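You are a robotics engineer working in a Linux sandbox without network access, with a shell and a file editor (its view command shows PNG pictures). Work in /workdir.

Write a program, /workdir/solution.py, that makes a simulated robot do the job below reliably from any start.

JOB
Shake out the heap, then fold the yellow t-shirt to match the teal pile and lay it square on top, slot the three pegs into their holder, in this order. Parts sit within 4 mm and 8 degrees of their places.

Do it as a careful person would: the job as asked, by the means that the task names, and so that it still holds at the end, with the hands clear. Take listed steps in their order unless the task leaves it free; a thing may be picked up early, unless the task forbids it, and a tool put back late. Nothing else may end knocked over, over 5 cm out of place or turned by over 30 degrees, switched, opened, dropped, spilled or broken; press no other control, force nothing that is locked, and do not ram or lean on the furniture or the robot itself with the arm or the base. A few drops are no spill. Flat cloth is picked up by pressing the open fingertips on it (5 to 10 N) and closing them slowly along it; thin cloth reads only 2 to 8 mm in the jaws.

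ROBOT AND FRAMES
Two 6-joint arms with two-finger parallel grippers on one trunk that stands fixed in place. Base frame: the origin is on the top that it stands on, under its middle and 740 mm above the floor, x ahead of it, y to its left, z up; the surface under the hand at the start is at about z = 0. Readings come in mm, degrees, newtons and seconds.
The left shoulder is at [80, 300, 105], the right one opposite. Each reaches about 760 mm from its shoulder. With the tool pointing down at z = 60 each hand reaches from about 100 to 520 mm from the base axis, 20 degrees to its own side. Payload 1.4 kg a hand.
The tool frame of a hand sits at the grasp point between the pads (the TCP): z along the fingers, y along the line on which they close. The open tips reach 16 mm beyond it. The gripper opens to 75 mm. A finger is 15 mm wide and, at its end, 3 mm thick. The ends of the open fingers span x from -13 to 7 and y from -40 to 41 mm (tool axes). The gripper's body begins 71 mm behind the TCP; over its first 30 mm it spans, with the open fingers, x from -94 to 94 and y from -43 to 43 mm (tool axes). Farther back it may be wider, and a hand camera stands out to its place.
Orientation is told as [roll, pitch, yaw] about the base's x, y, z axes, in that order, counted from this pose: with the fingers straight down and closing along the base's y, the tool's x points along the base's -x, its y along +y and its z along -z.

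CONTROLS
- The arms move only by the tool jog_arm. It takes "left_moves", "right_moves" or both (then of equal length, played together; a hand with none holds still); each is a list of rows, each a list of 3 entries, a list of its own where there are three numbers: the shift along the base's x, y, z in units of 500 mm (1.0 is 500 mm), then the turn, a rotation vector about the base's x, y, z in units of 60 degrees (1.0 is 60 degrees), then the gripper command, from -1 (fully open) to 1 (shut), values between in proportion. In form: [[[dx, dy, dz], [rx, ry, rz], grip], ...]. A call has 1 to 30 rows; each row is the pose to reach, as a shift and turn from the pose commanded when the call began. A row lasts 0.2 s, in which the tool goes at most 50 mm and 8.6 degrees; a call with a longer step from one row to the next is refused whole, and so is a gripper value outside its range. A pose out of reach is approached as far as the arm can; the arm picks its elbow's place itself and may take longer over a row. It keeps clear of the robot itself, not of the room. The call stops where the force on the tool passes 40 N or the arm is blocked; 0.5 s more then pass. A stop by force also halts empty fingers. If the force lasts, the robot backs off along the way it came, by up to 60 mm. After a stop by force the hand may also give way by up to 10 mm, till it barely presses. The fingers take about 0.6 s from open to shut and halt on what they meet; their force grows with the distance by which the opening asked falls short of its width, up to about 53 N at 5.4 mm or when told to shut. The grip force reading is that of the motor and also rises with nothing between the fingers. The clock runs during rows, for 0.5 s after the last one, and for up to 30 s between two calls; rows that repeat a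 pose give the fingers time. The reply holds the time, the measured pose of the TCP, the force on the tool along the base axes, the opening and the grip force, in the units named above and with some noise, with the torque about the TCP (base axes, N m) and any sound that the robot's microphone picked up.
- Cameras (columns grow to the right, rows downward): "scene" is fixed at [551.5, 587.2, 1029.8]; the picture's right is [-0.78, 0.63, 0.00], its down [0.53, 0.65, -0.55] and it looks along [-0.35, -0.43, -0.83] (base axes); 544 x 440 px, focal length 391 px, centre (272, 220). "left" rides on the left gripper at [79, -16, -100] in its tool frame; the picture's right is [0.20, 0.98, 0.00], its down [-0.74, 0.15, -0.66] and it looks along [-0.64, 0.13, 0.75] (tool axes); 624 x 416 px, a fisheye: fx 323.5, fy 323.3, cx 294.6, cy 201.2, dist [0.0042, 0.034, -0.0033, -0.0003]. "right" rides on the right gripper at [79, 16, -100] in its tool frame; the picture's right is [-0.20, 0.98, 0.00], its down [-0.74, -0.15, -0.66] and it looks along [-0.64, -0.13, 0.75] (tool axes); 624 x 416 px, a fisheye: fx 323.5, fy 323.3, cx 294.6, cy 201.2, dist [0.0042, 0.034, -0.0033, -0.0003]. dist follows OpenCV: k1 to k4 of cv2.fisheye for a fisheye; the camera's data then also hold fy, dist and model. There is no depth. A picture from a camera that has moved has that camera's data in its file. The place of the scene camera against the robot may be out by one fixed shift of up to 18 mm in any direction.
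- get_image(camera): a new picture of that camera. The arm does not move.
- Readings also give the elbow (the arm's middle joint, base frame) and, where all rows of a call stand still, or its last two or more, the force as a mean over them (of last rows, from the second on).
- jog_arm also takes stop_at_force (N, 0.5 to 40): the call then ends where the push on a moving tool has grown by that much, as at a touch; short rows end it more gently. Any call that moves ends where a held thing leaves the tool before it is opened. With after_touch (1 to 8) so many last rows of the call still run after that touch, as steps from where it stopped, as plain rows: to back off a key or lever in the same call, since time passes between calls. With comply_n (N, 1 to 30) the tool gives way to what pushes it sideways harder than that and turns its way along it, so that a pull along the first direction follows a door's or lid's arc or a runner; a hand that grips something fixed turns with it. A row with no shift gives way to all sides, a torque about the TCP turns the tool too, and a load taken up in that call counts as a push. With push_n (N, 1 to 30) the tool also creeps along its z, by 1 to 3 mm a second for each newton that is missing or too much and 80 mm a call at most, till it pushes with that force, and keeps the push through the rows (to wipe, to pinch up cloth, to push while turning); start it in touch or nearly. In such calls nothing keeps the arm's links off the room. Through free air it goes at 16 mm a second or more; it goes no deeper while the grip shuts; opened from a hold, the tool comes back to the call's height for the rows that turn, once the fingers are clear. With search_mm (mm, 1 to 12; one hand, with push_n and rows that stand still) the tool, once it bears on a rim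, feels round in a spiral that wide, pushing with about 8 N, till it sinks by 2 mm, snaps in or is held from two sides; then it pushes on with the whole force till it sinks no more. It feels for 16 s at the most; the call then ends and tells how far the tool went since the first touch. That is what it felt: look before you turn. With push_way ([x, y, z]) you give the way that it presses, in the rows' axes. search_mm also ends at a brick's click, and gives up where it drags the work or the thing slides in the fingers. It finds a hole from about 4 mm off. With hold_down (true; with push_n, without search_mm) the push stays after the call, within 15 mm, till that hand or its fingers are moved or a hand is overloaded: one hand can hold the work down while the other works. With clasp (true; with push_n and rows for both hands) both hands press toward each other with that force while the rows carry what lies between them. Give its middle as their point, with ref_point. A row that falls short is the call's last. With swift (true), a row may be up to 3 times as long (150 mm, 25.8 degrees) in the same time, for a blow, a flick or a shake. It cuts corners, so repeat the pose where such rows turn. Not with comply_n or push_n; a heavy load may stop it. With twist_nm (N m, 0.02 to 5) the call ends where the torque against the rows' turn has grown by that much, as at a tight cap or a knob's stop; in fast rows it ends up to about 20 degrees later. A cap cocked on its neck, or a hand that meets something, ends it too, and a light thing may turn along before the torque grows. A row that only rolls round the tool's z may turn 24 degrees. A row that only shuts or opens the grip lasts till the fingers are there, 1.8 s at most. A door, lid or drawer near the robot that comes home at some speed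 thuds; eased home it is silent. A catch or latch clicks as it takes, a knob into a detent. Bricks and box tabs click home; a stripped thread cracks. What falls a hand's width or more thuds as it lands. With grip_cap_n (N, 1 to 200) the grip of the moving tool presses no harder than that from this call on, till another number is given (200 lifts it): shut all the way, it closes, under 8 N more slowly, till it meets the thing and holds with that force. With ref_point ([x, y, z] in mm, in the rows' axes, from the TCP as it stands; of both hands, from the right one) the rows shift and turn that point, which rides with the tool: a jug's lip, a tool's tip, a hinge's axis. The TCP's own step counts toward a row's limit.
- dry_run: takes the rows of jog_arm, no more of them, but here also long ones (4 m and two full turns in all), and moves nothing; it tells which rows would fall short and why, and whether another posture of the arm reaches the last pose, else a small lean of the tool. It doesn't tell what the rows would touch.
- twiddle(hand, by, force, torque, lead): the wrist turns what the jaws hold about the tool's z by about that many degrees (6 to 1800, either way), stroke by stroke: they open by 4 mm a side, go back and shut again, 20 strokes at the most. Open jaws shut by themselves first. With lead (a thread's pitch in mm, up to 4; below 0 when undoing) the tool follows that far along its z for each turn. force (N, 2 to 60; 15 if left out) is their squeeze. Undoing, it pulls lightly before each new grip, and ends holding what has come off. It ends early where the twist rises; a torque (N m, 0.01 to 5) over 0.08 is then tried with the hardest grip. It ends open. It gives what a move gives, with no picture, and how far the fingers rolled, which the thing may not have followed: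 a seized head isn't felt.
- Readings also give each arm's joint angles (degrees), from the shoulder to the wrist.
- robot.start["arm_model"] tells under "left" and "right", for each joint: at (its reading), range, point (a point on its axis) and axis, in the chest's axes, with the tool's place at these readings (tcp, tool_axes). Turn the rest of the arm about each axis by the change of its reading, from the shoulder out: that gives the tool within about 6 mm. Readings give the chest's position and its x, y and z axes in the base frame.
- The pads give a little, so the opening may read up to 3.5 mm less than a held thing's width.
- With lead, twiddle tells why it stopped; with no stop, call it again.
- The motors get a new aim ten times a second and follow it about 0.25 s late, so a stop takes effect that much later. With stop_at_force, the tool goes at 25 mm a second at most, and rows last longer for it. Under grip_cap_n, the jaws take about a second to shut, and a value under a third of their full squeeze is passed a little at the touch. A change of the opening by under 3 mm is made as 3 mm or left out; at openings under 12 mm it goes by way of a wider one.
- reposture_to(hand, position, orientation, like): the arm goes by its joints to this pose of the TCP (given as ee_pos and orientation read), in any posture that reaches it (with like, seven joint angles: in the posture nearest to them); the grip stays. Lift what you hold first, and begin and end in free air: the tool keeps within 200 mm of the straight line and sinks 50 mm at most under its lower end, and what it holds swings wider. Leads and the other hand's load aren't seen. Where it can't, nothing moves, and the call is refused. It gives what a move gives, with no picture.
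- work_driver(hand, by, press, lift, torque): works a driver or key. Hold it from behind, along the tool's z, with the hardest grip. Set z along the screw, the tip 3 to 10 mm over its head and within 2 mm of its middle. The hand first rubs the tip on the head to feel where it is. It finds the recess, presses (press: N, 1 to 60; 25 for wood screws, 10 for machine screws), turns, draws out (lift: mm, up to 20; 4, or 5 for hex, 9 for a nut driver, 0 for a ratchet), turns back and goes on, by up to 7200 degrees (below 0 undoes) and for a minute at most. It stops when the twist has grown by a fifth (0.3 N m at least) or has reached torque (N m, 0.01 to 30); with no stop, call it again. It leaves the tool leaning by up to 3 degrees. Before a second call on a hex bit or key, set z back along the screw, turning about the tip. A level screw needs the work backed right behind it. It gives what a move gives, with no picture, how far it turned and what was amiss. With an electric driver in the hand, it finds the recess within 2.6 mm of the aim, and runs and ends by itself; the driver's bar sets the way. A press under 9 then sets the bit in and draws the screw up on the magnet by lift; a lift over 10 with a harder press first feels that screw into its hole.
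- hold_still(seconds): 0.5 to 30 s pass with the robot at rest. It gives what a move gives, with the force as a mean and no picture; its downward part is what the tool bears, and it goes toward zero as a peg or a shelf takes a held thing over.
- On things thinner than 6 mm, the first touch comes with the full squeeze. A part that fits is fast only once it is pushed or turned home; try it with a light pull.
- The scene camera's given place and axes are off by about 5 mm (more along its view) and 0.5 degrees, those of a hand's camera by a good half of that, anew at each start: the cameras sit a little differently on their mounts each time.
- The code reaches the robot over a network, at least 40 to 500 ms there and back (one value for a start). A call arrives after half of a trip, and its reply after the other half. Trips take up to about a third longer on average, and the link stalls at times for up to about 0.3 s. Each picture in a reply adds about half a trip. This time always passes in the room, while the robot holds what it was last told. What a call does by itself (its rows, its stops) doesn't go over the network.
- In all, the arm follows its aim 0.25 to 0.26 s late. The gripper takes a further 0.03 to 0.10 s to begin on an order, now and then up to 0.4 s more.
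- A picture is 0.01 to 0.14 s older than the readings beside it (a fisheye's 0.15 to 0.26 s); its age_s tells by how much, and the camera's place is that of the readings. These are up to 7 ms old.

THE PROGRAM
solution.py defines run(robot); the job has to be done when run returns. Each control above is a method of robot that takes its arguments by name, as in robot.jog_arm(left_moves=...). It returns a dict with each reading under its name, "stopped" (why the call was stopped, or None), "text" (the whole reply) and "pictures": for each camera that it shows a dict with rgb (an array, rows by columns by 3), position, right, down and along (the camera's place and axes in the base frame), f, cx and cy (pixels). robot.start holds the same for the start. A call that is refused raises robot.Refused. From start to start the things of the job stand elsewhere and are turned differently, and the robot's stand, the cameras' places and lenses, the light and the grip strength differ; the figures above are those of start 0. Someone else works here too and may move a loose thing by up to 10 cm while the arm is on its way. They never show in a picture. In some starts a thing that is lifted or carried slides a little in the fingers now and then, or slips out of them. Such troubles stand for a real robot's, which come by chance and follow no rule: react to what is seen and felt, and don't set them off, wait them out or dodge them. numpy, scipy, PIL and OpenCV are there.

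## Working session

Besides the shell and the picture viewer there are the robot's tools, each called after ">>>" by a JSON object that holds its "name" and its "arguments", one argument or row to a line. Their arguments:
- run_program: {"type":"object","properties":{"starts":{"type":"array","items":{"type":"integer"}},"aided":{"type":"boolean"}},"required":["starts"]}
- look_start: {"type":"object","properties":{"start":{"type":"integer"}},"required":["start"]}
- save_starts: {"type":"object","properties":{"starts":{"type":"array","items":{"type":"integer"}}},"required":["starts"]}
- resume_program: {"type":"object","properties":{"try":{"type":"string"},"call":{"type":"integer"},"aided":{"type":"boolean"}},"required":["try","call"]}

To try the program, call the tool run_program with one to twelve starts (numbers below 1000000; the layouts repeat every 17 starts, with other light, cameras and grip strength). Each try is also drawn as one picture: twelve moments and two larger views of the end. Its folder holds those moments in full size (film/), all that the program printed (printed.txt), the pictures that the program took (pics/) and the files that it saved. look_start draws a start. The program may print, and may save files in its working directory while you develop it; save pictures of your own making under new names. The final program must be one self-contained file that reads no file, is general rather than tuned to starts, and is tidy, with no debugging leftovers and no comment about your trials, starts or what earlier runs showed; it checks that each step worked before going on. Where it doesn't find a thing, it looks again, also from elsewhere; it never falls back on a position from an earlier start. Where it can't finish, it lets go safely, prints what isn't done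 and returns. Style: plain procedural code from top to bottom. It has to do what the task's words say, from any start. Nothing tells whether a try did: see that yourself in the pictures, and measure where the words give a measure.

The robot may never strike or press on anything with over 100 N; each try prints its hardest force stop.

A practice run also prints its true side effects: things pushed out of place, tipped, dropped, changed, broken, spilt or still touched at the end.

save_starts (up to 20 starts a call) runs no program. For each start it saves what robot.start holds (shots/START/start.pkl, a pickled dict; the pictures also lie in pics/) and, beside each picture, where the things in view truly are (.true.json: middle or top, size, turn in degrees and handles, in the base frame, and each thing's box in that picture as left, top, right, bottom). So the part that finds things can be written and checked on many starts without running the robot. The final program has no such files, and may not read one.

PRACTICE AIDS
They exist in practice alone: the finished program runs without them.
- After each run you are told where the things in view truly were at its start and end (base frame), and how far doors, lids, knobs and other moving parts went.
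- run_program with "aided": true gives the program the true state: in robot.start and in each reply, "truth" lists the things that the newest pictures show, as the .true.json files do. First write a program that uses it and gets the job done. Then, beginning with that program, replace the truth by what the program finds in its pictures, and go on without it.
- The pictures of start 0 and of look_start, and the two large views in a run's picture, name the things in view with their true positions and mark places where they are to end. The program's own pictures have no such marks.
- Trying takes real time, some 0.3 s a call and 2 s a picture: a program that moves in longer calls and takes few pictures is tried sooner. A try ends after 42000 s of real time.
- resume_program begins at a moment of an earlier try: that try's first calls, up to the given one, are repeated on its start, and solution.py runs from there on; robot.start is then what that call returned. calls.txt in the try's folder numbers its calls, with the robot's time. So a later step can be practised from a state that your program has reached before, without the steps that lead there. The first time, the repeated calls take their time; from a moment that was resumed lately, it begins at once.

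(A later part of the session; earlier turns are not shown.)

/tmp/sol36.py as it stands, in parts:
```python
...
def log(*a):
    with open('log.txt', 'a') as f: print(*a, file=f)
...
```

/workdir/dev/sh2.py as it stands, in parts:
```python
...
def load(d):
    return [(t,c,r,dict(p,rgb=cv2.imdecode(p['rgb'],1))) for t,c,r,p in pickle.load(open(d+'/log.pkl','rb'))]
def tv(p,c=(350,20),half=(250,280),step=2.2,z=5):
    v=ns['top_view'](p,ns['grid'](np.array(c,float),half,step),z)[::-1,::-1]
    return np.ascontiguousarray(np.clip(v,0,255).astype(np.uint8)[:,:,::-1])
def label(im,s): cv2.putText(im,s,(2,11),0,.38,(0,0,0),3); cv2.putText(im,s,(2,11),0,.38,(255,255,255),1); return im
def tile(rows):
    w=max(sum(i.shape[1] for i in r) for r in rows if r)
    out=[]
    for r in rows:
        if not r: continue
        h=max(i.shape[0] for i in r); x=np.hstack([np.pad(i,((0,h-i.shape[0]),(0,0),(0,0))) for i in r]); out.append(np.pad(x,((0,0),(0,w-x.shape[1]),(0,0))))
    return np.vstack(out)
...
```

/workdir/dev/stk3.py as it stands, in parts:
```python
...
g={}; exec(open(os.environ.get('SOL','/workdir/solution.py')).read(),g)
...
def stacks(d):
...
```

View /workdir/runs/040_start113/film.png

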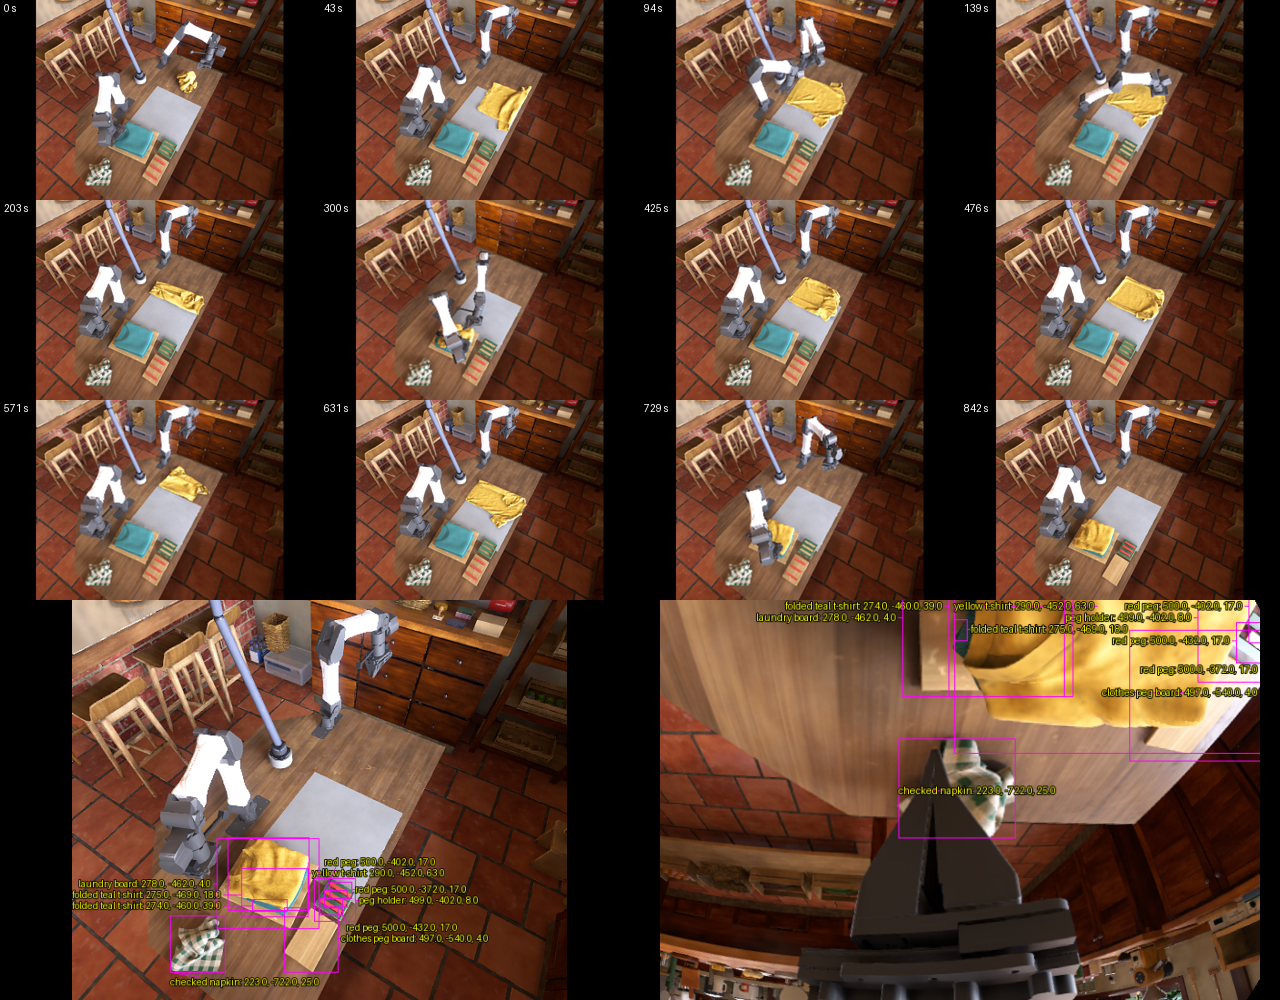

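```bash
cd /workdir; python - <<'E'
import json,glob
d=json.load(open('shots/11/pics/000_scene.true.json'))
L=d if isinstance(d,list) else d.get('things',d)
for t in L: print(json.dumps(t)[:260])
E
cat dev/sh2.py | head -40; grep -n "PATIENCE" -B1 -A3 src/a_arm.py src/c_cloth.py src/e_pegs.py; cat src/c_cloth.py
```

```text
{"name": "yellow t-shirt", "centre": [357.0, 186.0, 33.0], "corners": [[283.0, 285.0, 5.0], [257.0, 235.0, 1.0], [385.0, 74.0, 6.0], [451.0, 168.0, 18.0]], "top_z": 115.0, "own_corners": [[292.0, 183.0, 2.0], [347.0, 181.0, 1.0], [385.0, 88.0, 1.0], [300.0, 26
{"name": "peg holder", "centre": [497.0, -395.0, 8.0], "size": [100.0, 96.0, 16.0], "yaw": 90.0, "tilt": 0, "foot_top_z": [0.0, 16.0], "box": [289, 304, 334, 346]}
{"name": "red peg", "centre": [497.0, -587.0, 17.0], "size": [13.0, 76.0, 17.0], "yaw": 90.0, "tilt": 0, "foot_top_z": [8.0, 25.0], "box": [282, 387, 319, 401]}
{"name": "red peg", "centre": [497.0, -540.0, 17.0], "size": [13.0, 76.0, 17.0], "yaw": 90.0, "tilt": 0, "foot_top_z": [8.0, 25.0], "box": [286, 368, 321, 382]}
{"name": "red peg", "centre": [497.0, -493.0, 17.0], "size": [13.0, 76.0, 17.0], "yaw": 90.0, "tilt": 0, "foot_top_z": [8.0, 25.0], "box": [290, 350, 324, 363]}
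{"name": "folded teal t-shirt", "centre": [274.0, -459.0, 39.0], "size": [189.0, 229.0, 21.0], "yaw": 100.0, "tilt": 0, "foot_top_z": [29.0, 50.0], "box": [165, 293, 263, 356]}
{"name": "folded teal t-shirt", "centre": [275.0, -469.0, 18.0], "size": [189.0, 229.0, 21.0], "yaw": 97.0, "tilt": 0, "foot_top_z": [6.0, 30.0], "box": [168, 306, 266, 365]}
{"name": "laundry board", "centre": [278.0, -462.0, 4.0], "size": [220.0, 270.0, 8.0], "yaw": 98.0, "tilt": 0, "foot_top_z": [0.0, 8.0], "box": [151, 299, 275, 378]}
{"name": "checked napkin", "centre": [223.0, -722.0, 25.0], "corners": [[222.0, -648.0, 3.0], [148.0, -725.0, 39.0], [192.0, -816.0, 8.0], [313.0, -754.0, 2.0]], "top_z": 78.0, "own_corners": [[254.0, -725.0, 1.0], [195.0, -649.0, 5.0], [148.0, -725.0, 39.0], 
{"name": "clothes peg board", "centre": [497.0, -540.0, 4.0], "size": [150.0, 100.0, 8.0], "yaw": 90.0, "tilt": 0, "foot_top_z": [0.0, 8.0], "box": [275, 346, 329, 414]}
# sh2.py out pattern-of-tags runs...   top views (scene + survey) per run, one row per run
import sys,pickle,cv2,numpy as np,re,os
ns={}; exec(open('/workdir/src/a_arm.py').read()+open('/workdir/src/b_see.py').read()+open('/workdir/src/e_pegs.py').read(),ns)
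def load(d):
    return [(t,c,r,dict(p,rgb=cv2.imdecode(p['rgb'],1))) for t,c,r,p in pickle.load(open(d+'/log.pkl','rb'))]
def tv(p,c=(350,20),half=(250,280),step=2.2,z=5):
    v=ns['top_view'](p,ns['grid'](np.array(c,float),half,step),z)[::-1,::-1]
    return np.ascontiguousarray(np.clip(v,0,255).astype(np.uint8)[:,:,::-1])
def label(im,s): cv2.putText(im,s,(2,11),0,.38,(0,0,0),3); cv2.putText(im,s,(2,11),0,.38,(255,255,255),1); return im
def tile(rows):
    w=max(sum(i.shape[1] for i in r) for r in rows if r)
    out=[]
    for r in rows:
        if not r: continue
        h=max(i.shape[0] for i in r); x=np.hstack([np.pad(i,((0,h-i.shape[0]),(0,0),(0,0))) for i in r]); out.append(np.pad(x,((0,0),(0,w-x.shape[1]),(0,0))))
    return np.vstack(out)
if __name__=='__main__':
    out,pat=sys.argv[1:3]; step=float(os.environ.get('STEP',2.2)); a,b=map(int,os.environ.get('SL','0,99').split(',')); per=int(os.environ.get('PER',1))
    c=eval(os.environ.get('C','350,20')); half=eval(os.environ.get('H','250,280')); z=float(os.environ.get('Z',5))
    rows=[]
    for d in sys.argv[3:]:
        rows.append([label(tv(p,c,half,step,z),'%s #%d %s'%(d.split('start')[-1],r['n'],t[:14])) for t,cm,r,p in [e for e in load(d) if re.search(pat,e[0]+'_'+e[1])][a:b]])
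    rows=[sum(rows[i:i+per],[]) for i in range(0,len(rows),per)]
    cv2.imwrite(out,tile(rows),[1,88])
src/a_arm.py-35-PILE_TOP = 50
src/a_arm.py:36:PATIENCE = 1000  # seconds after which the shirt is not shaken any more
src/a_arm.py-37-
src/a_arm.py-38-# The robot, its newest readings and their errors, the openings asked of the jaws and what they pinch,
src/a_arm.py-39-# and what has been seen of the pile, the lane and the holder.
--
src/a_arm.py-231-def time_left():
src/a_arm.py:232:    return PATIENCE - state["readings"]["time_s"]
src/a_arm.py-233-
src/a_arm.py-234-
src/a_arm.py-235-def reading(hand, name):
# ---------------------------------------------------------------- holding cloth

HOVER = 55  # how far the hand stands back to look at what it is to pinch


def held(hand):
    return state["opening"][hand] == 0 and reading(hand, "grip_width") > 0.3


def spot(outline, p, inward, depth, camera=None, floor=0):
    """A place to pinch, `depth` mm in from the point p on the edge of the cloth that covers `outline`
    (None for a place amid the cloth).

    `camera` is the side on which the hand's camera is to be, if it matters; `floor` is the height of what
    the cloth lies on.
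    """
    return {"outline": outline, "seen": p, "inward": unit(inward), "depth": depth, "camera": camera, "floor": floor}


def edge_spot(outline, corner, side, end, back, depth, slant=0, camera=None):
    """On the edge that faces `side`, `back` mm from its corner with the edge that faces `end` (on that other edge,
    if negative); the pinch goes in by `slant` degrees askew, toward the diagonal."""
    p = corner - end * max(back, 0) + side * min(back, 0)
    return spot(outline, p, -heading(slant) @ [side, end], depth, camera)


def pinch_axes(spots, slope, before=None):
    """Tool axes for closing across each edge, with the inner fingertip raised by `slope` degrees."""
    options = []
    for turns in product((0, 180), repeat=len(spots)):
        wishes = {}
        for (h, s), extra in zip(spots.items(), turns):
            R = tool(angle(s["inward"]) + 90 + extra, s["inward"] * slope)
            if s["camera"] is None or R[:2, 0] @ s["camera"] > 0:
                wishes[h] = np.array([at(s["p"] - R[:2, 2] * HOVER / 2, HOVER), at(s["p"] - s["inward"] * 4, 8),
                                      at(s["p"] + s["inward"] * s["depth"], 3)]) + UP * s["floor"], R
        if len(wishes) == len(spots):
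            options.append(plan(wishes, SAME_SLOPE, before=before, pile=box_of(state["pile"])))
    axes, _ = min(options, key=lambda o: o[1])
    trace({h: (at(s['p'], 3), axes[h]) for h, s in spots.items()}, None, _)  #dbg
    poses = over(spots, axes, 2)
    log('  room', round(_, 1), gap(*[balls(h, joints(h, *poses.get(h, pose(h)))) for h in HANDS]).round())  #dbg
    if gap(*[balls(h, joints(h, *poses.get(h, pose(h)))) for h in HANDS]) < 5:
        raise Setback("the arms are in each other's way")
    return axes


def jaws(s, R):
    """The line from the outer to the inner fingertip for a pinch at this spot."""
    across = R[:, 1] * np.sign(R[:2, 1] @ s["inward"])
    return across * min(75, (s["depth"] + 14) / np.hypot(*across[:2]))


def sag(R):
    """How much lower than their middle the fingertips' corners are as the tool pitches."""
    return 10 * abs(R[2, 0])


def over(spots, axes, height, back=0):
    """Poses with the lower fingertip this high over each spot."""
    poses = {}
    for h, s in spots.items():
        R, line = axes[h], jaws(s, axes[h])
        middle = s["p"] + s["inward"] * s["depth"] - line[:2] / 2 - R[:2, 2] * back
        poses[h] = at(middle, s["floor"] + height + abs(line[2]) / 2 + sag(R)), R
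    return poses


def correct(hand, s, thick):
    """Find a spot in its hand's picture: first the outline around it, then the very edge."""
    picture, heights = look(hand), (s["floor"] + thick / 2,)
    shift, agreed = offset(picture, hand, yellow, heights, s["outline"], s["seen"], s["p"] - s["seen"])
    log('  refine', hand, s['seen'].round(), 'guess', (s['p'] - s['seen']).round(), 'shift', shift.round(), 'agreed', round(float(agreed), 2))  #dbg
    if agreed < 0.65:
        raise Setback("the cloth is not where it was seen")
    places = grid(s["seen"] + shift, (12, 6), 1, s["inward"])
    rows = yellow(top_view(picture, places, heights[0]), 1).mean(1) > 0.4
    if rows.any() and in_view(picture, hand, places[:rows.argmax() + 1], heights[0]).mean() > 0.7:
        s["seen"] = s["seen"] + s["inward"] * (rows.argmax() - 12)
        log('    snap', rows.argmax() - 12)  #dbg
    s["p"], s["camera"] = s["seen"] + shift, pose(hand)[1][:2, 0]


def aim(spots, thick, slope, above):
    """Bring the open hands over the spots and correct these by the hands' cameras; gives the tool axes."""
    axes = pinch_axes(spots, slope)
    for _ in range(3):
        state["opening"].update({h: np.linalg.norm(jaws(s, axes[h])) for h, s in spots.items()})
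        fly(over(spots, axes, HOVER, HOVER / 2), above, least_gap=24)
        before = {h: s["p"] for h, s in spots.items()}
        for h, s in spots.items():
            if s["outline"] is not None:
                correct(h, s, thick)
        moved = max(np.linalg.norm(s["p"] - before[h]) for h, s in spots.items())
        if moved > 5:
            axes = pinch_axes(spots, slope, {h: (at(s["p"], s["floor"]), axes[h]) for h, s in spots.items()})
        if moved < 30:
            break
    return axes


def pinch(spots, thick, slope, above, wait):
    """Set one fingertip inside each edge and sweep the edge against it with the other."""
    axes = aim(spots, thick, slope, above)
    go(over(spots, axes, thick + 16), over(spots, axes, 2), step=24)
    rows = {}
    for h, s in spots.items():
        (p, R), line = pose(h), jaws(s, axes[h])
        closing = line * [1, 1, -np.sign(line[2])] / 2
        rows[h] = [(p + closing * (1 - share), R, state["opening"][h] * share)
                   for share in (*[1] * wait, 0.8, 0.6, 0.4, 0.2, 0, 0)]
    play(rows, push_n=7, push_way=[0, 0, -1])
    state["grip"].update({h: dict(s, pose=pose(h)) for h, s in spots.items()})


def take(spots, thick=6, slope=6, above=110, least=0.8):
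    """Pinch the cloth at these spots, deeper where a hand gets less than `least` mm of it."""
    spots = {h: dict(s, p=s["seen"]) for h, s in spots.items()}
    for attempt in range(3):
        pinch(spots, thick, slope, above, 4 + 3 * attempt)
        spots = {h: dict(s, depth=s["depth"] + 7) for h, s in spots.items()
                 if not (least if attempt < 2 else 0.3) < reading(h, "grip_width") < 14}
        if not spots:
            return
        log('MISS', list(spots))  #dbg
        let_go({h: -s["inward"] * 20 for h, s in spots.items()})
    raise Setback("the fingers do not get hold of the cloth")


def carry(stations, care=ALONG_EDGE, floor=0, **options):
    """Move with cloth in the hands and check that it is still there; after a stop, cut on to later stations."""
    route = planned(stations, care, floor)
    for attempt in range(4):
        stopped = go(*route, **options)
        if not all(held(h) for h in route[0]):
            raise Setback("the cloth slipped from the fingers")
        away = [max(np.linalg.norm(p - pose(h)[0]) for h, (p, _) in station.items()) for station in route]
        if not stopped or (attempt and away[-1] < 40):
            return
        route = route[min(np.argmin(away) + attempt, len(route) - 1):]
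    raise Setback("the arm was stopped: " + stopped)


def let_go(sweeps, gap=16):
    """Open the hands and brush the pinched edges flat, each along its sweep."""
    raised = {h: (pose(h)[0] + UP * abs(pose(h)[1][2, 1]) * gap / 2, pose(h)[1]) for h in sweeps}
    route = planned([{h: (p + at(sweeps[h] * share, rise), R) for h, (p, R) in raised.items()}
                     for share, rise in ((1, 4), (1.3, 60))], 1)
    state["opening"].update({h: reading(h, "grip_width") + gap for h in sweeps})
    go(raised, *route, step=28, wait=3)


def draw_out(hand):
    """Lift the cloth that one hand holds, shake it loose and draw it out across the free table."""
    def over_table(share, z):
        return {hand: (np.array([330, 75 + aside + SIDE[hand] * (220 - aside) * share, z]), tool(0))}

    aside = 4 * state["skew"]
    park(hands=[OTHER[hand]])
    go(*planned([{hand: (at(pose(hand)[0], 430), pose(hand)[1])}, over_table(0, 450)], 0.3))
    p, R = pose(hand)
    play({hand: [(p - UP * drop, R, 0) for drop in (0, 70, 0, 70, 0)]}, swift=True)
    go(*planned([over_table(*place) for place in ((-0.9, 430), (-0.5, 250), (0.4, 80), (1, 20))], 0.3))
    let_go({hand: np.array([0, SIDE[hand] * 20])}, 30)


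def put_down():
    """Let go with both hands; cloth that is in the air is laid on the table first."""
    lifting = [h for h in HANDS if held(h) and pose(h)[0][2] > 45][-1:]
    others = [h for h in HANDS if h not in lifting and state["opening"][h] < 30]
    if others:
        let_go({h: np.zeros(2) for h in others}, 30)
    for hand in lifting:
        draw_out(hand)


def span():
    return np.linalg.norm(pose("left")[0] - pose("right")[0])


def midpoint():
    return (pose("left")[0] + pose("right")[0])[:2] / 2


def facing():
    """The heading at right angles to the line between the hands."""
    return angle(-left_of(pose("left")[0] - pose("right")[0]))


def tension():
    across = unit(pose("left")[0] - pose("right")[0])
    return (np.array(reading("right", "wrist_force")) - reading("left", "wrist_force")) @ across / 2


def follow(hand, rotation, lean=(0, 0)):
    """Tool axes that keep the fingertips' edge along the pinched cloth, turned by `rotation` since the pinch,
    and lean as near to the given way as that allows."""
    grip = state["grip"][hand]
    edge = at(left_of(grip["inward"]), 0)
    return axes_from(rotation @ edge * np.sign(edge @ grip["pose"][1][:, 0]), tool(0, lean)[:, 2])


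def leaning(hand):
    z = pose(hand)[1][:, 2]
    return unit(z[:2]) * np.degrees(np.arccos(-z[2]))


def pair(centre, z, yaw):
    """Both hands as far apart as they pinched, about a centre, and turned with the cloth to face `yaw`."""
    left, right = [state["grip"][h]["pose"][0] for h in HANDS]
    line, half = at(left_of(heading(yaw)), 0), np.linalg.norm(left - right) / 2 + 2
    swing = turn(UP, angle(line) - angle(left - right))
    return {h: (at(centre, z) + SIDE[h] * half * line, follow(h, swing)) for h in HANDS}


def fold(goals, out, rise, lean, brush):
    """Turn the held cloth over, like a page, and let go of it at each hand's goal; `out` points from the fold
    toward the hands. These roll with the cloth and end with their tips leaning toward it by `lean` degrees."""
    hinge = at(left_of(out), 0)
    inward = {h: (turn(hinge, 180) @ at(state["grip"][h]["inward"], 0))[:2] for h in goals}
    stations = [{} for _ in range(10)]
    for h, goal in goals.items():
        start = pose(h)[0]
        height = rise * np.linalg.norm(goal - start) / 2 + 10
        log('  fold', h, 'start', start.round(), 'goal', goal.round())  #dbg
        for station, t in zip(stations, np.linspace(0.1, 1, 10)):
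            station[h] = (start + (goal - start) * (1 - np.cos(np.pi * t)) / 2 + UP * height * np.sin(np.pi * t),
                          follow(h, turn(hinge, -180 * t), leaning(h) * (1 - t) + inward[h] * lean * t))
    carry(stations, step=34)
    let_go({h: -brush * inward[h] for h in goals})
```

```bash
cd /workdir; cat > dev/scale.py <<'E'
# pile picture (at board height and pile height) and stack picture with nominal outlines
import sys; sys.path.insert(0,'/workdir/dev')
from stk3 import *
import json
d=json.load(open('/workdir/shots/11/pics/000_scene.true.json')); L=d if isinstance(d,list) else d.get('things',d)
bs=[t['size'] for t in L if 'laundry' in t['name']][0]
ims=[]
for d in sys.argv[2:]:
    n,(pp,P),p=stacks(d)[-1]
    ctr,u,pl,pw=g['box_of'](P); st=.8; N=250; h=(N-.5)*st
    px=lambda P:np.int32(np.round(N-(np.array(P)[...,:2]-ctr)/st))[...,::-1].copy()
    def rect(im,c,u,l,w,col):
        v=g['left_of'](u); cv2.polylines(im,[px([c+a*u*l/2+b*v*w/2 for a,b in((1,1),(1,-1),(-1,-1),(-1,1))])],True,col,1)
    a=tv(pp,ctr,(h,h),st,8); rect(a,ctr,g['AHEAD'],max(bs[:2]),min(bs[:2]),(0,0,255))
    b=tv(pp,ctr,(h,h),st,42); rect(b,ctr,u,229,189,(0,0,255))
    c=tv(p,ctr,(h,h),st,62); rect(c,ctr,u,229,189,(0,0,255)); rect(c,ctr,u,279,239,(255,0,0))
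    ims.append([label(a,d[-3:]+' z8 board'),label(b,'z42 pile nominal'),label(c,'z62 nominal, +25')])
cv2.imwrite(sys.argv[1],tile(ims))
E
python dev/scale.py /tmp/b.png runs/040_start113 runs/040_start115 runs/040_start109
```

```text
(no output)
```

View /tmp/b.png

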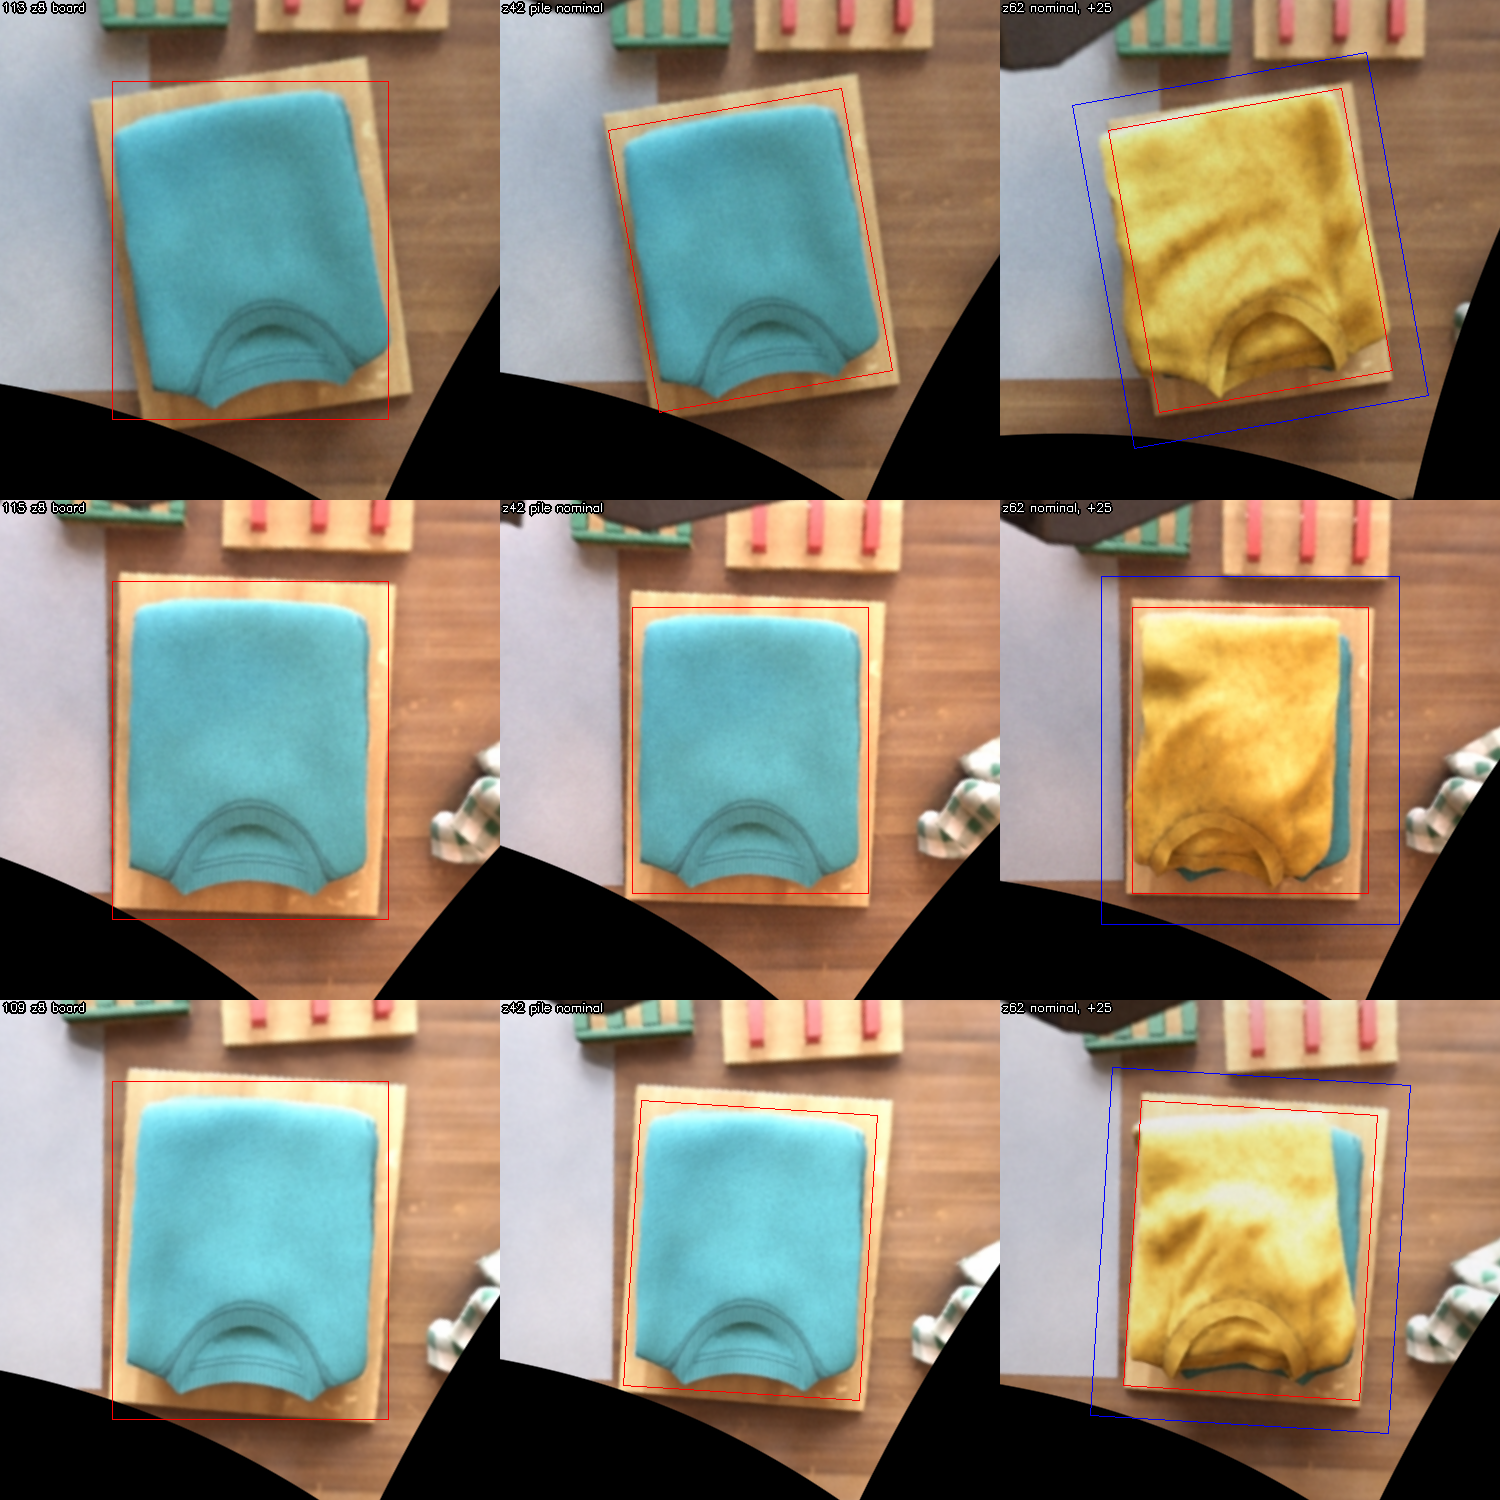

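```bash
cd /workdir; cat dev/ed.py; cat > dev/glare.py <<'E'
import sys; sys.path.insert(0,'/workdir/dev')
from stk3 import *
def pairs(d):
    if os.path.exists(d+'/log.pkl'): pass
    return stacks(d)
ims=[]; thr=float(os.environ.get('THR',14))
for d in sys.argv[2:]:
    try: S=pairs(d)
    except Exception as e: print(d,e); continue
    for n,(pp,P),p in S:
        ctr,u,pl,pw=g['box_of'](P); st=1.0; N=150; h=(N-.5)*st
        px=lambda P:np.int32(np.round(N-(np.array(P)[...,:2]-ctr)/st))[...,::-1].copy()
        z=58; places=g['grid'](ctr,200,2); view=g['top_view'](p,places,z); eye=p['position']
        ben=eye[:2]+(places-eye[:2])*(eye[2]-8)/(eye[2]-z)
        old=g['top_view'](pp,ben,8); same=abs(view-old).max(-1)<thr
        Y0=g['footprint'](p,g['deep_yellow'],ctr,200,2,(z,))
        if len(Y0)<5000: continue
        Y=g['pieces'](g['deep_yellow'](view,2)&~same,places)[0]
        im=tv(p,ctr,(h,h),st,z); s=d.split('start')[-1]+' #%d'%n
        o=s+' pile %dx%d'%(pl,pw)
        for Q,c in ((Y0,(255,0,255)),(Y,(0,120,0))):
            m,a,l,w=g['box_of'](Q,u); o+=' | %dx%d out %s'%(l,w,g['outline_of'](Q,m,a)[1].round())
            k=np.uint8(g['raster'](Q,ctr,200,2))
            for q in cv2.findContours(k,cv2.RETR_EXTERNAL,cv2.CHAIN_APPROX_NONE)[0]: cv2.polylines(im,[px(places[q[:,0,1],q[:,0,0]])],True,c,1)
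        bd=(g['yellowness'](old)>0.03)&~g['morph'](g['raster'](Y0,ctr,200,2),cv2.MORPH_DILATE,9)&(old.sum(-1)>300)
        print(o,'bg diff',np.median((view-old)[bd],0).round()); ims.append(label(im,s))
cv2.imwrite(sys.argv[1],tile([ims[i:i+5] for i in range(0,len(ims),5)]))
E
python dev/glare.py /tmp/a.png runs/040_start1*; ls runs/039_start2 runs/039_start2/pics | head -20
```

```text
import re
A,B,C,D,P=['/workdir/src/%s.py'%n for n in ('a_arm','b_see','c_cloth','d_shirt','e_pegs')]
def sub(f,a,b,cnt=1):
    s=open(f).read(); assert s.count(a)>=1,(f,a); open(f,'w').write(s.replace(a,b) if cnt==0 else s.replace(a,b,cnt))
def redef(f,name,new):
    s=open(f).read(); m=re.search(r'^def %s\(.*?(?=^\n\n\S|\Z)'%name,s,re.S|re.M); assert m,name
    open(f,'w').write(s[:m.start()]+new.lstrip('\n')+s[m.end()+(2 if not new else 0):])
105 #200 pile 214x175 | 226x198 out [ 2.  7. 16.  2.] | 226x198 out [ 2.  7. 16.  2.] bg diff [16. 13.  9.]
106 #188 pile 220x181 | 235x198 out [ 1.  8. 11.  2.] | 235x198 out [ 1.  8. 11.  2.] bg diff [17. 19. 13.]
107 #200 pile 217x177 | 231x199 out [1. 2. 7. 4.] | 229x198 out [1. 2. 6. 4.] bg diff [15. 18. 13.]
108 #195 pile 217x178 | 214x180 out [1. 2. 7. 2.] | 214x180 out [1. 2. 7. 2.] bg diff [-28. -23. -17.]
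109 #211 pile 218x179 | 224x196 out [ 2.  4. 12. 22.] | 224x188 out [ 2.  4. 12. 18.] bg diff [ 6. 13. 10.]
109 #457 pile 218x179 | 206x183 out [ 4.  4.  8. 10.] | 205x183 out [ 4.  2.  7. 10.] bg diff [-20. -22. -17.]
110 #231 pile 219x181 | 226x194 out [ 2.  2.  8. 10.] | 226x194 out [ 2.  2.  8. 10.] bg diff [-25. -20. -15.]
111 #203 pile 224x182 | 234x193 out [2. 3. 7. 5.] | 234x193 out [2. 3. 7. 5.] bg diff [11. 10.  7.]
112 #196 pile 216x178 | 224x188 out [ 0.  2. 10.  4.] | 222x188 out [0. 2. 8. 4.] bg diff [10.  7.  5.]
113 #222 pile 221x180 | 223x198 out [ 3. 12. 11.  3.] | 223x198 out [ 3. 12. 11.  3.] bg diff [1. 0. 0.]
113 #448 pile 221x180 | 229x211 out [ 3. 10.  8.  1.] | 228x211 out [3. 8. 7. 2.] bg diff [-6. -5. -4.]
114 #200 pile 219x181 | 229x181 out [ 2.  2. 11.  8.] | 229x180 out [ 2.  2. 12.  6.] bg diff [1. 1. 0.]
115 #186 pile 216x175 | 215x166 out [2. 5. 8. 1.] | 215x166 out [2. 5. 8. 1.] bg diff [-19. -27. -22.]
116 #239 pile 220x178 | 228x194 out [ 1.  8. 10. 14.] | 226x192 out [ 1.  6.  8. 14.] bg diff [-0. -0. -0.]
runs/039_start2:
calls.txt
film
film.png
log.pkl
log.txt
pics
printed.txt
solution.py
v002_do_shirt.see_pile_scene.jpg
v005_do_shirt.see_pile.see_folded_right.jpg
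v008_do_shirt.choose_lane.look_down_right.jpg
v010_do_shirt.fold_and_stack.shake_out_scene.jpg
v013_do_shirt.fold_and_stack.shake_out_left.jpg
v016_do_shirt.fold_and_stack.shake_out_left.jpg
v018_do_shirt.fold_and_stack.shake_out_left.jpg
v019_do_shirt.fold_and_stack.shake_out_right.jpg
v032_do_shirt.fold_and_stack.shake_out_scene.jpg
v035_do_shirt.fold_and_stack.shake_out_left.jpg
v037_do_shirt.fold_and_stack.shake_out_left.jpg
```

View /tmp/a.png

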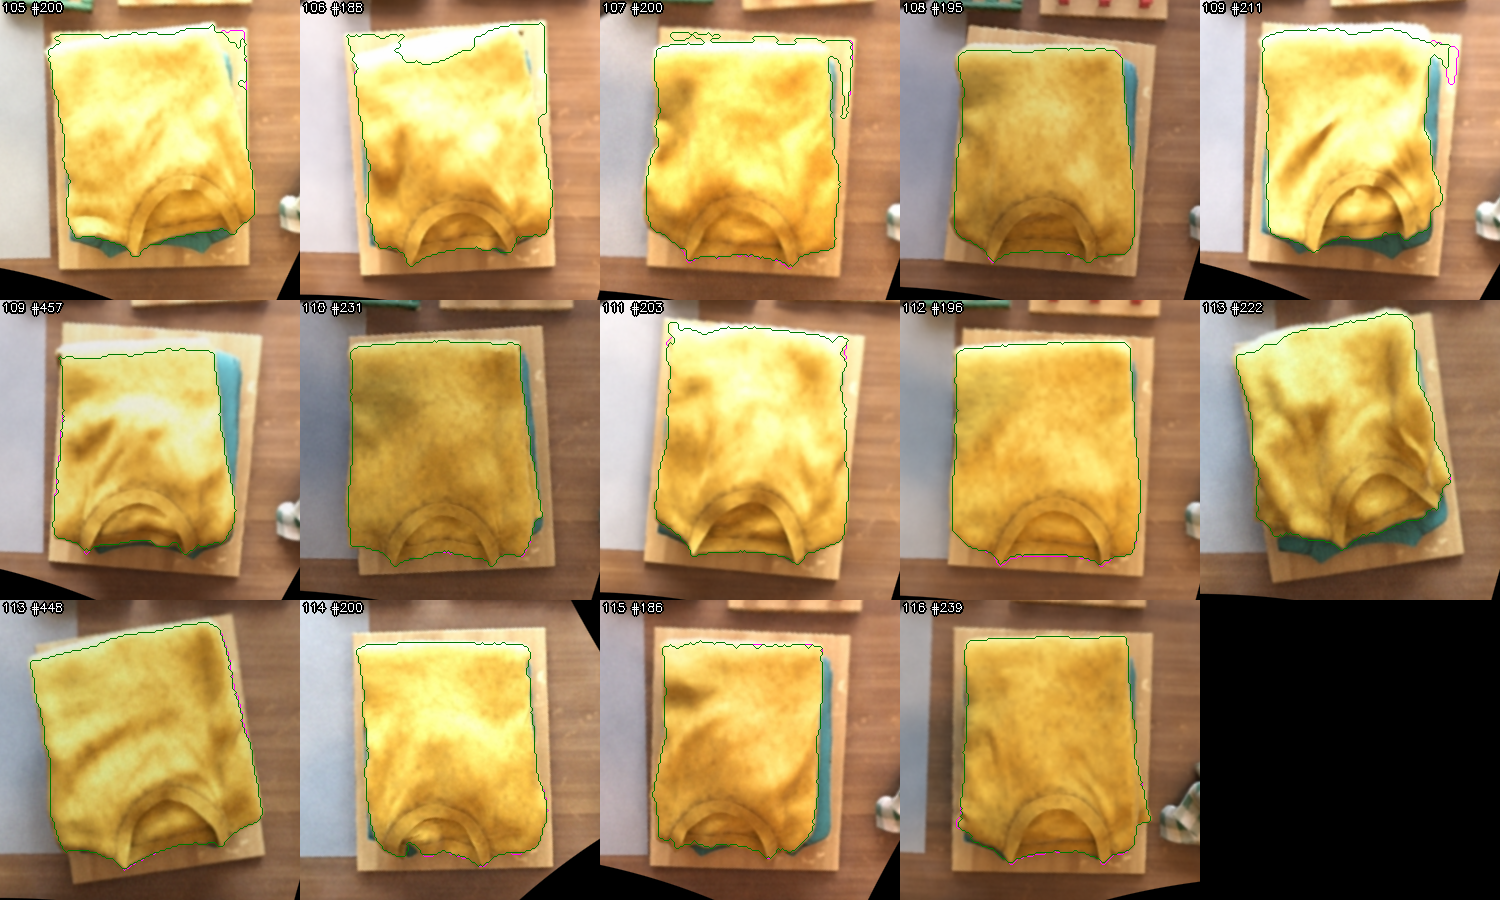

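```bash
cd /workdir; python - <<'E'
s=open('dev/glare.py').read()
s=s.replace("same=abs(view-old).max(-1)<thr","both=(np.minimum(view,old).min(-1)>20)&(np.maximum(view,old).max(-1)<240); gain=np.median(view[both]/old[both],0); old=np.minimum(255,old*gain); same=abs(view-old).max(-1)<thr")
open('dev/glare.py','w').write(s)
E
THR=18 python dev/glare.py /tmp/a.png runs/040_start1*
```

```text
105 #200 pile 214x175 | 226x198 out [ 2.  7. 16.  2.] | 221x189 out [ 2.  2. 12.  3.] bg diff [-1. -0.  0.]
106 #188 pile 220x181 | 235x198 out [ 1.  8. 11.  2.] | 225x187 out [3. 7. 8. 2.] bg diff [-1. -0.  0.]
107 #200 pile 217x177 | 231x199 out [1. 2. 7. 4.] | 226x192 out [ 2.  4. 11.  3.] bg diff [-1.  1.  2.]
108 #195 pile 217x178 | 214x180 out [1. 2. 7. 2.] | 212x180 out [1. 2. 6. 2.] bg diff [-3. -1.  4.]
109 #211 pile 218x179 | 224x196 out [ 2.  4. 12. 22.] | 223x175 out [2. 4. 9. 6.] bg diff [-1. -2. -2.]
109 #457 pile 218x179 | 206x183 out [ 4.  4.  8. 10.] | 205x181 out [4. 3. 7. 8.] bg diff [ 1. -1.  1.]
110 #231 pile 219x181 | 226x194 out [ 2.  2.  8. 10.] | 225x194 out [ 2.  2.  9. 11.] bg diff [-3. -1.  3.]
111 #203 pile 224x182 | 234x193 out [2. 3. 7. 5.] | 233x193 out [3. 6. 6. 5.] bg diff [-1. -0.  0.]
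112 #196 pile 216x178 | 224x188 out [ 0.  2. 10.  4.] | 221x187 out [0. 2. 8. 4.] bg diff [-1. -1.  1.]
113 #222 pile 221x180 | 223x198 out [ 3. 12. 11.  3.] | 223x197 out [ 3. 12. 10.  2.] bg diff [-5. -1.  1.]
113 #448 pile 221x180 | 229x211 out [ 3. 10.  8.  1.] | 228x211 out [3. 8. 8. 2.] bg diff [-4. -1.  3.]
114 #200 pile 219x181 | 229x181 out [ 2.  2. 11.  8.] | 225x179 out [2. 2. 8. 7.] bg diff [-2. -0.  1.]
115 #186 pile 216x175 | 215x166 out [2. 5. 8. 1.] | 215x166 out [2. 6. 8. 1.] bg diff [11.  0. -0.]
116 #239 pile 220x178 | 228x194 out [ 1.  8. 10. 14.] | 226x192 out [ 1.  6.  9. 14.] bg diff [-5. -3.  2.]
```

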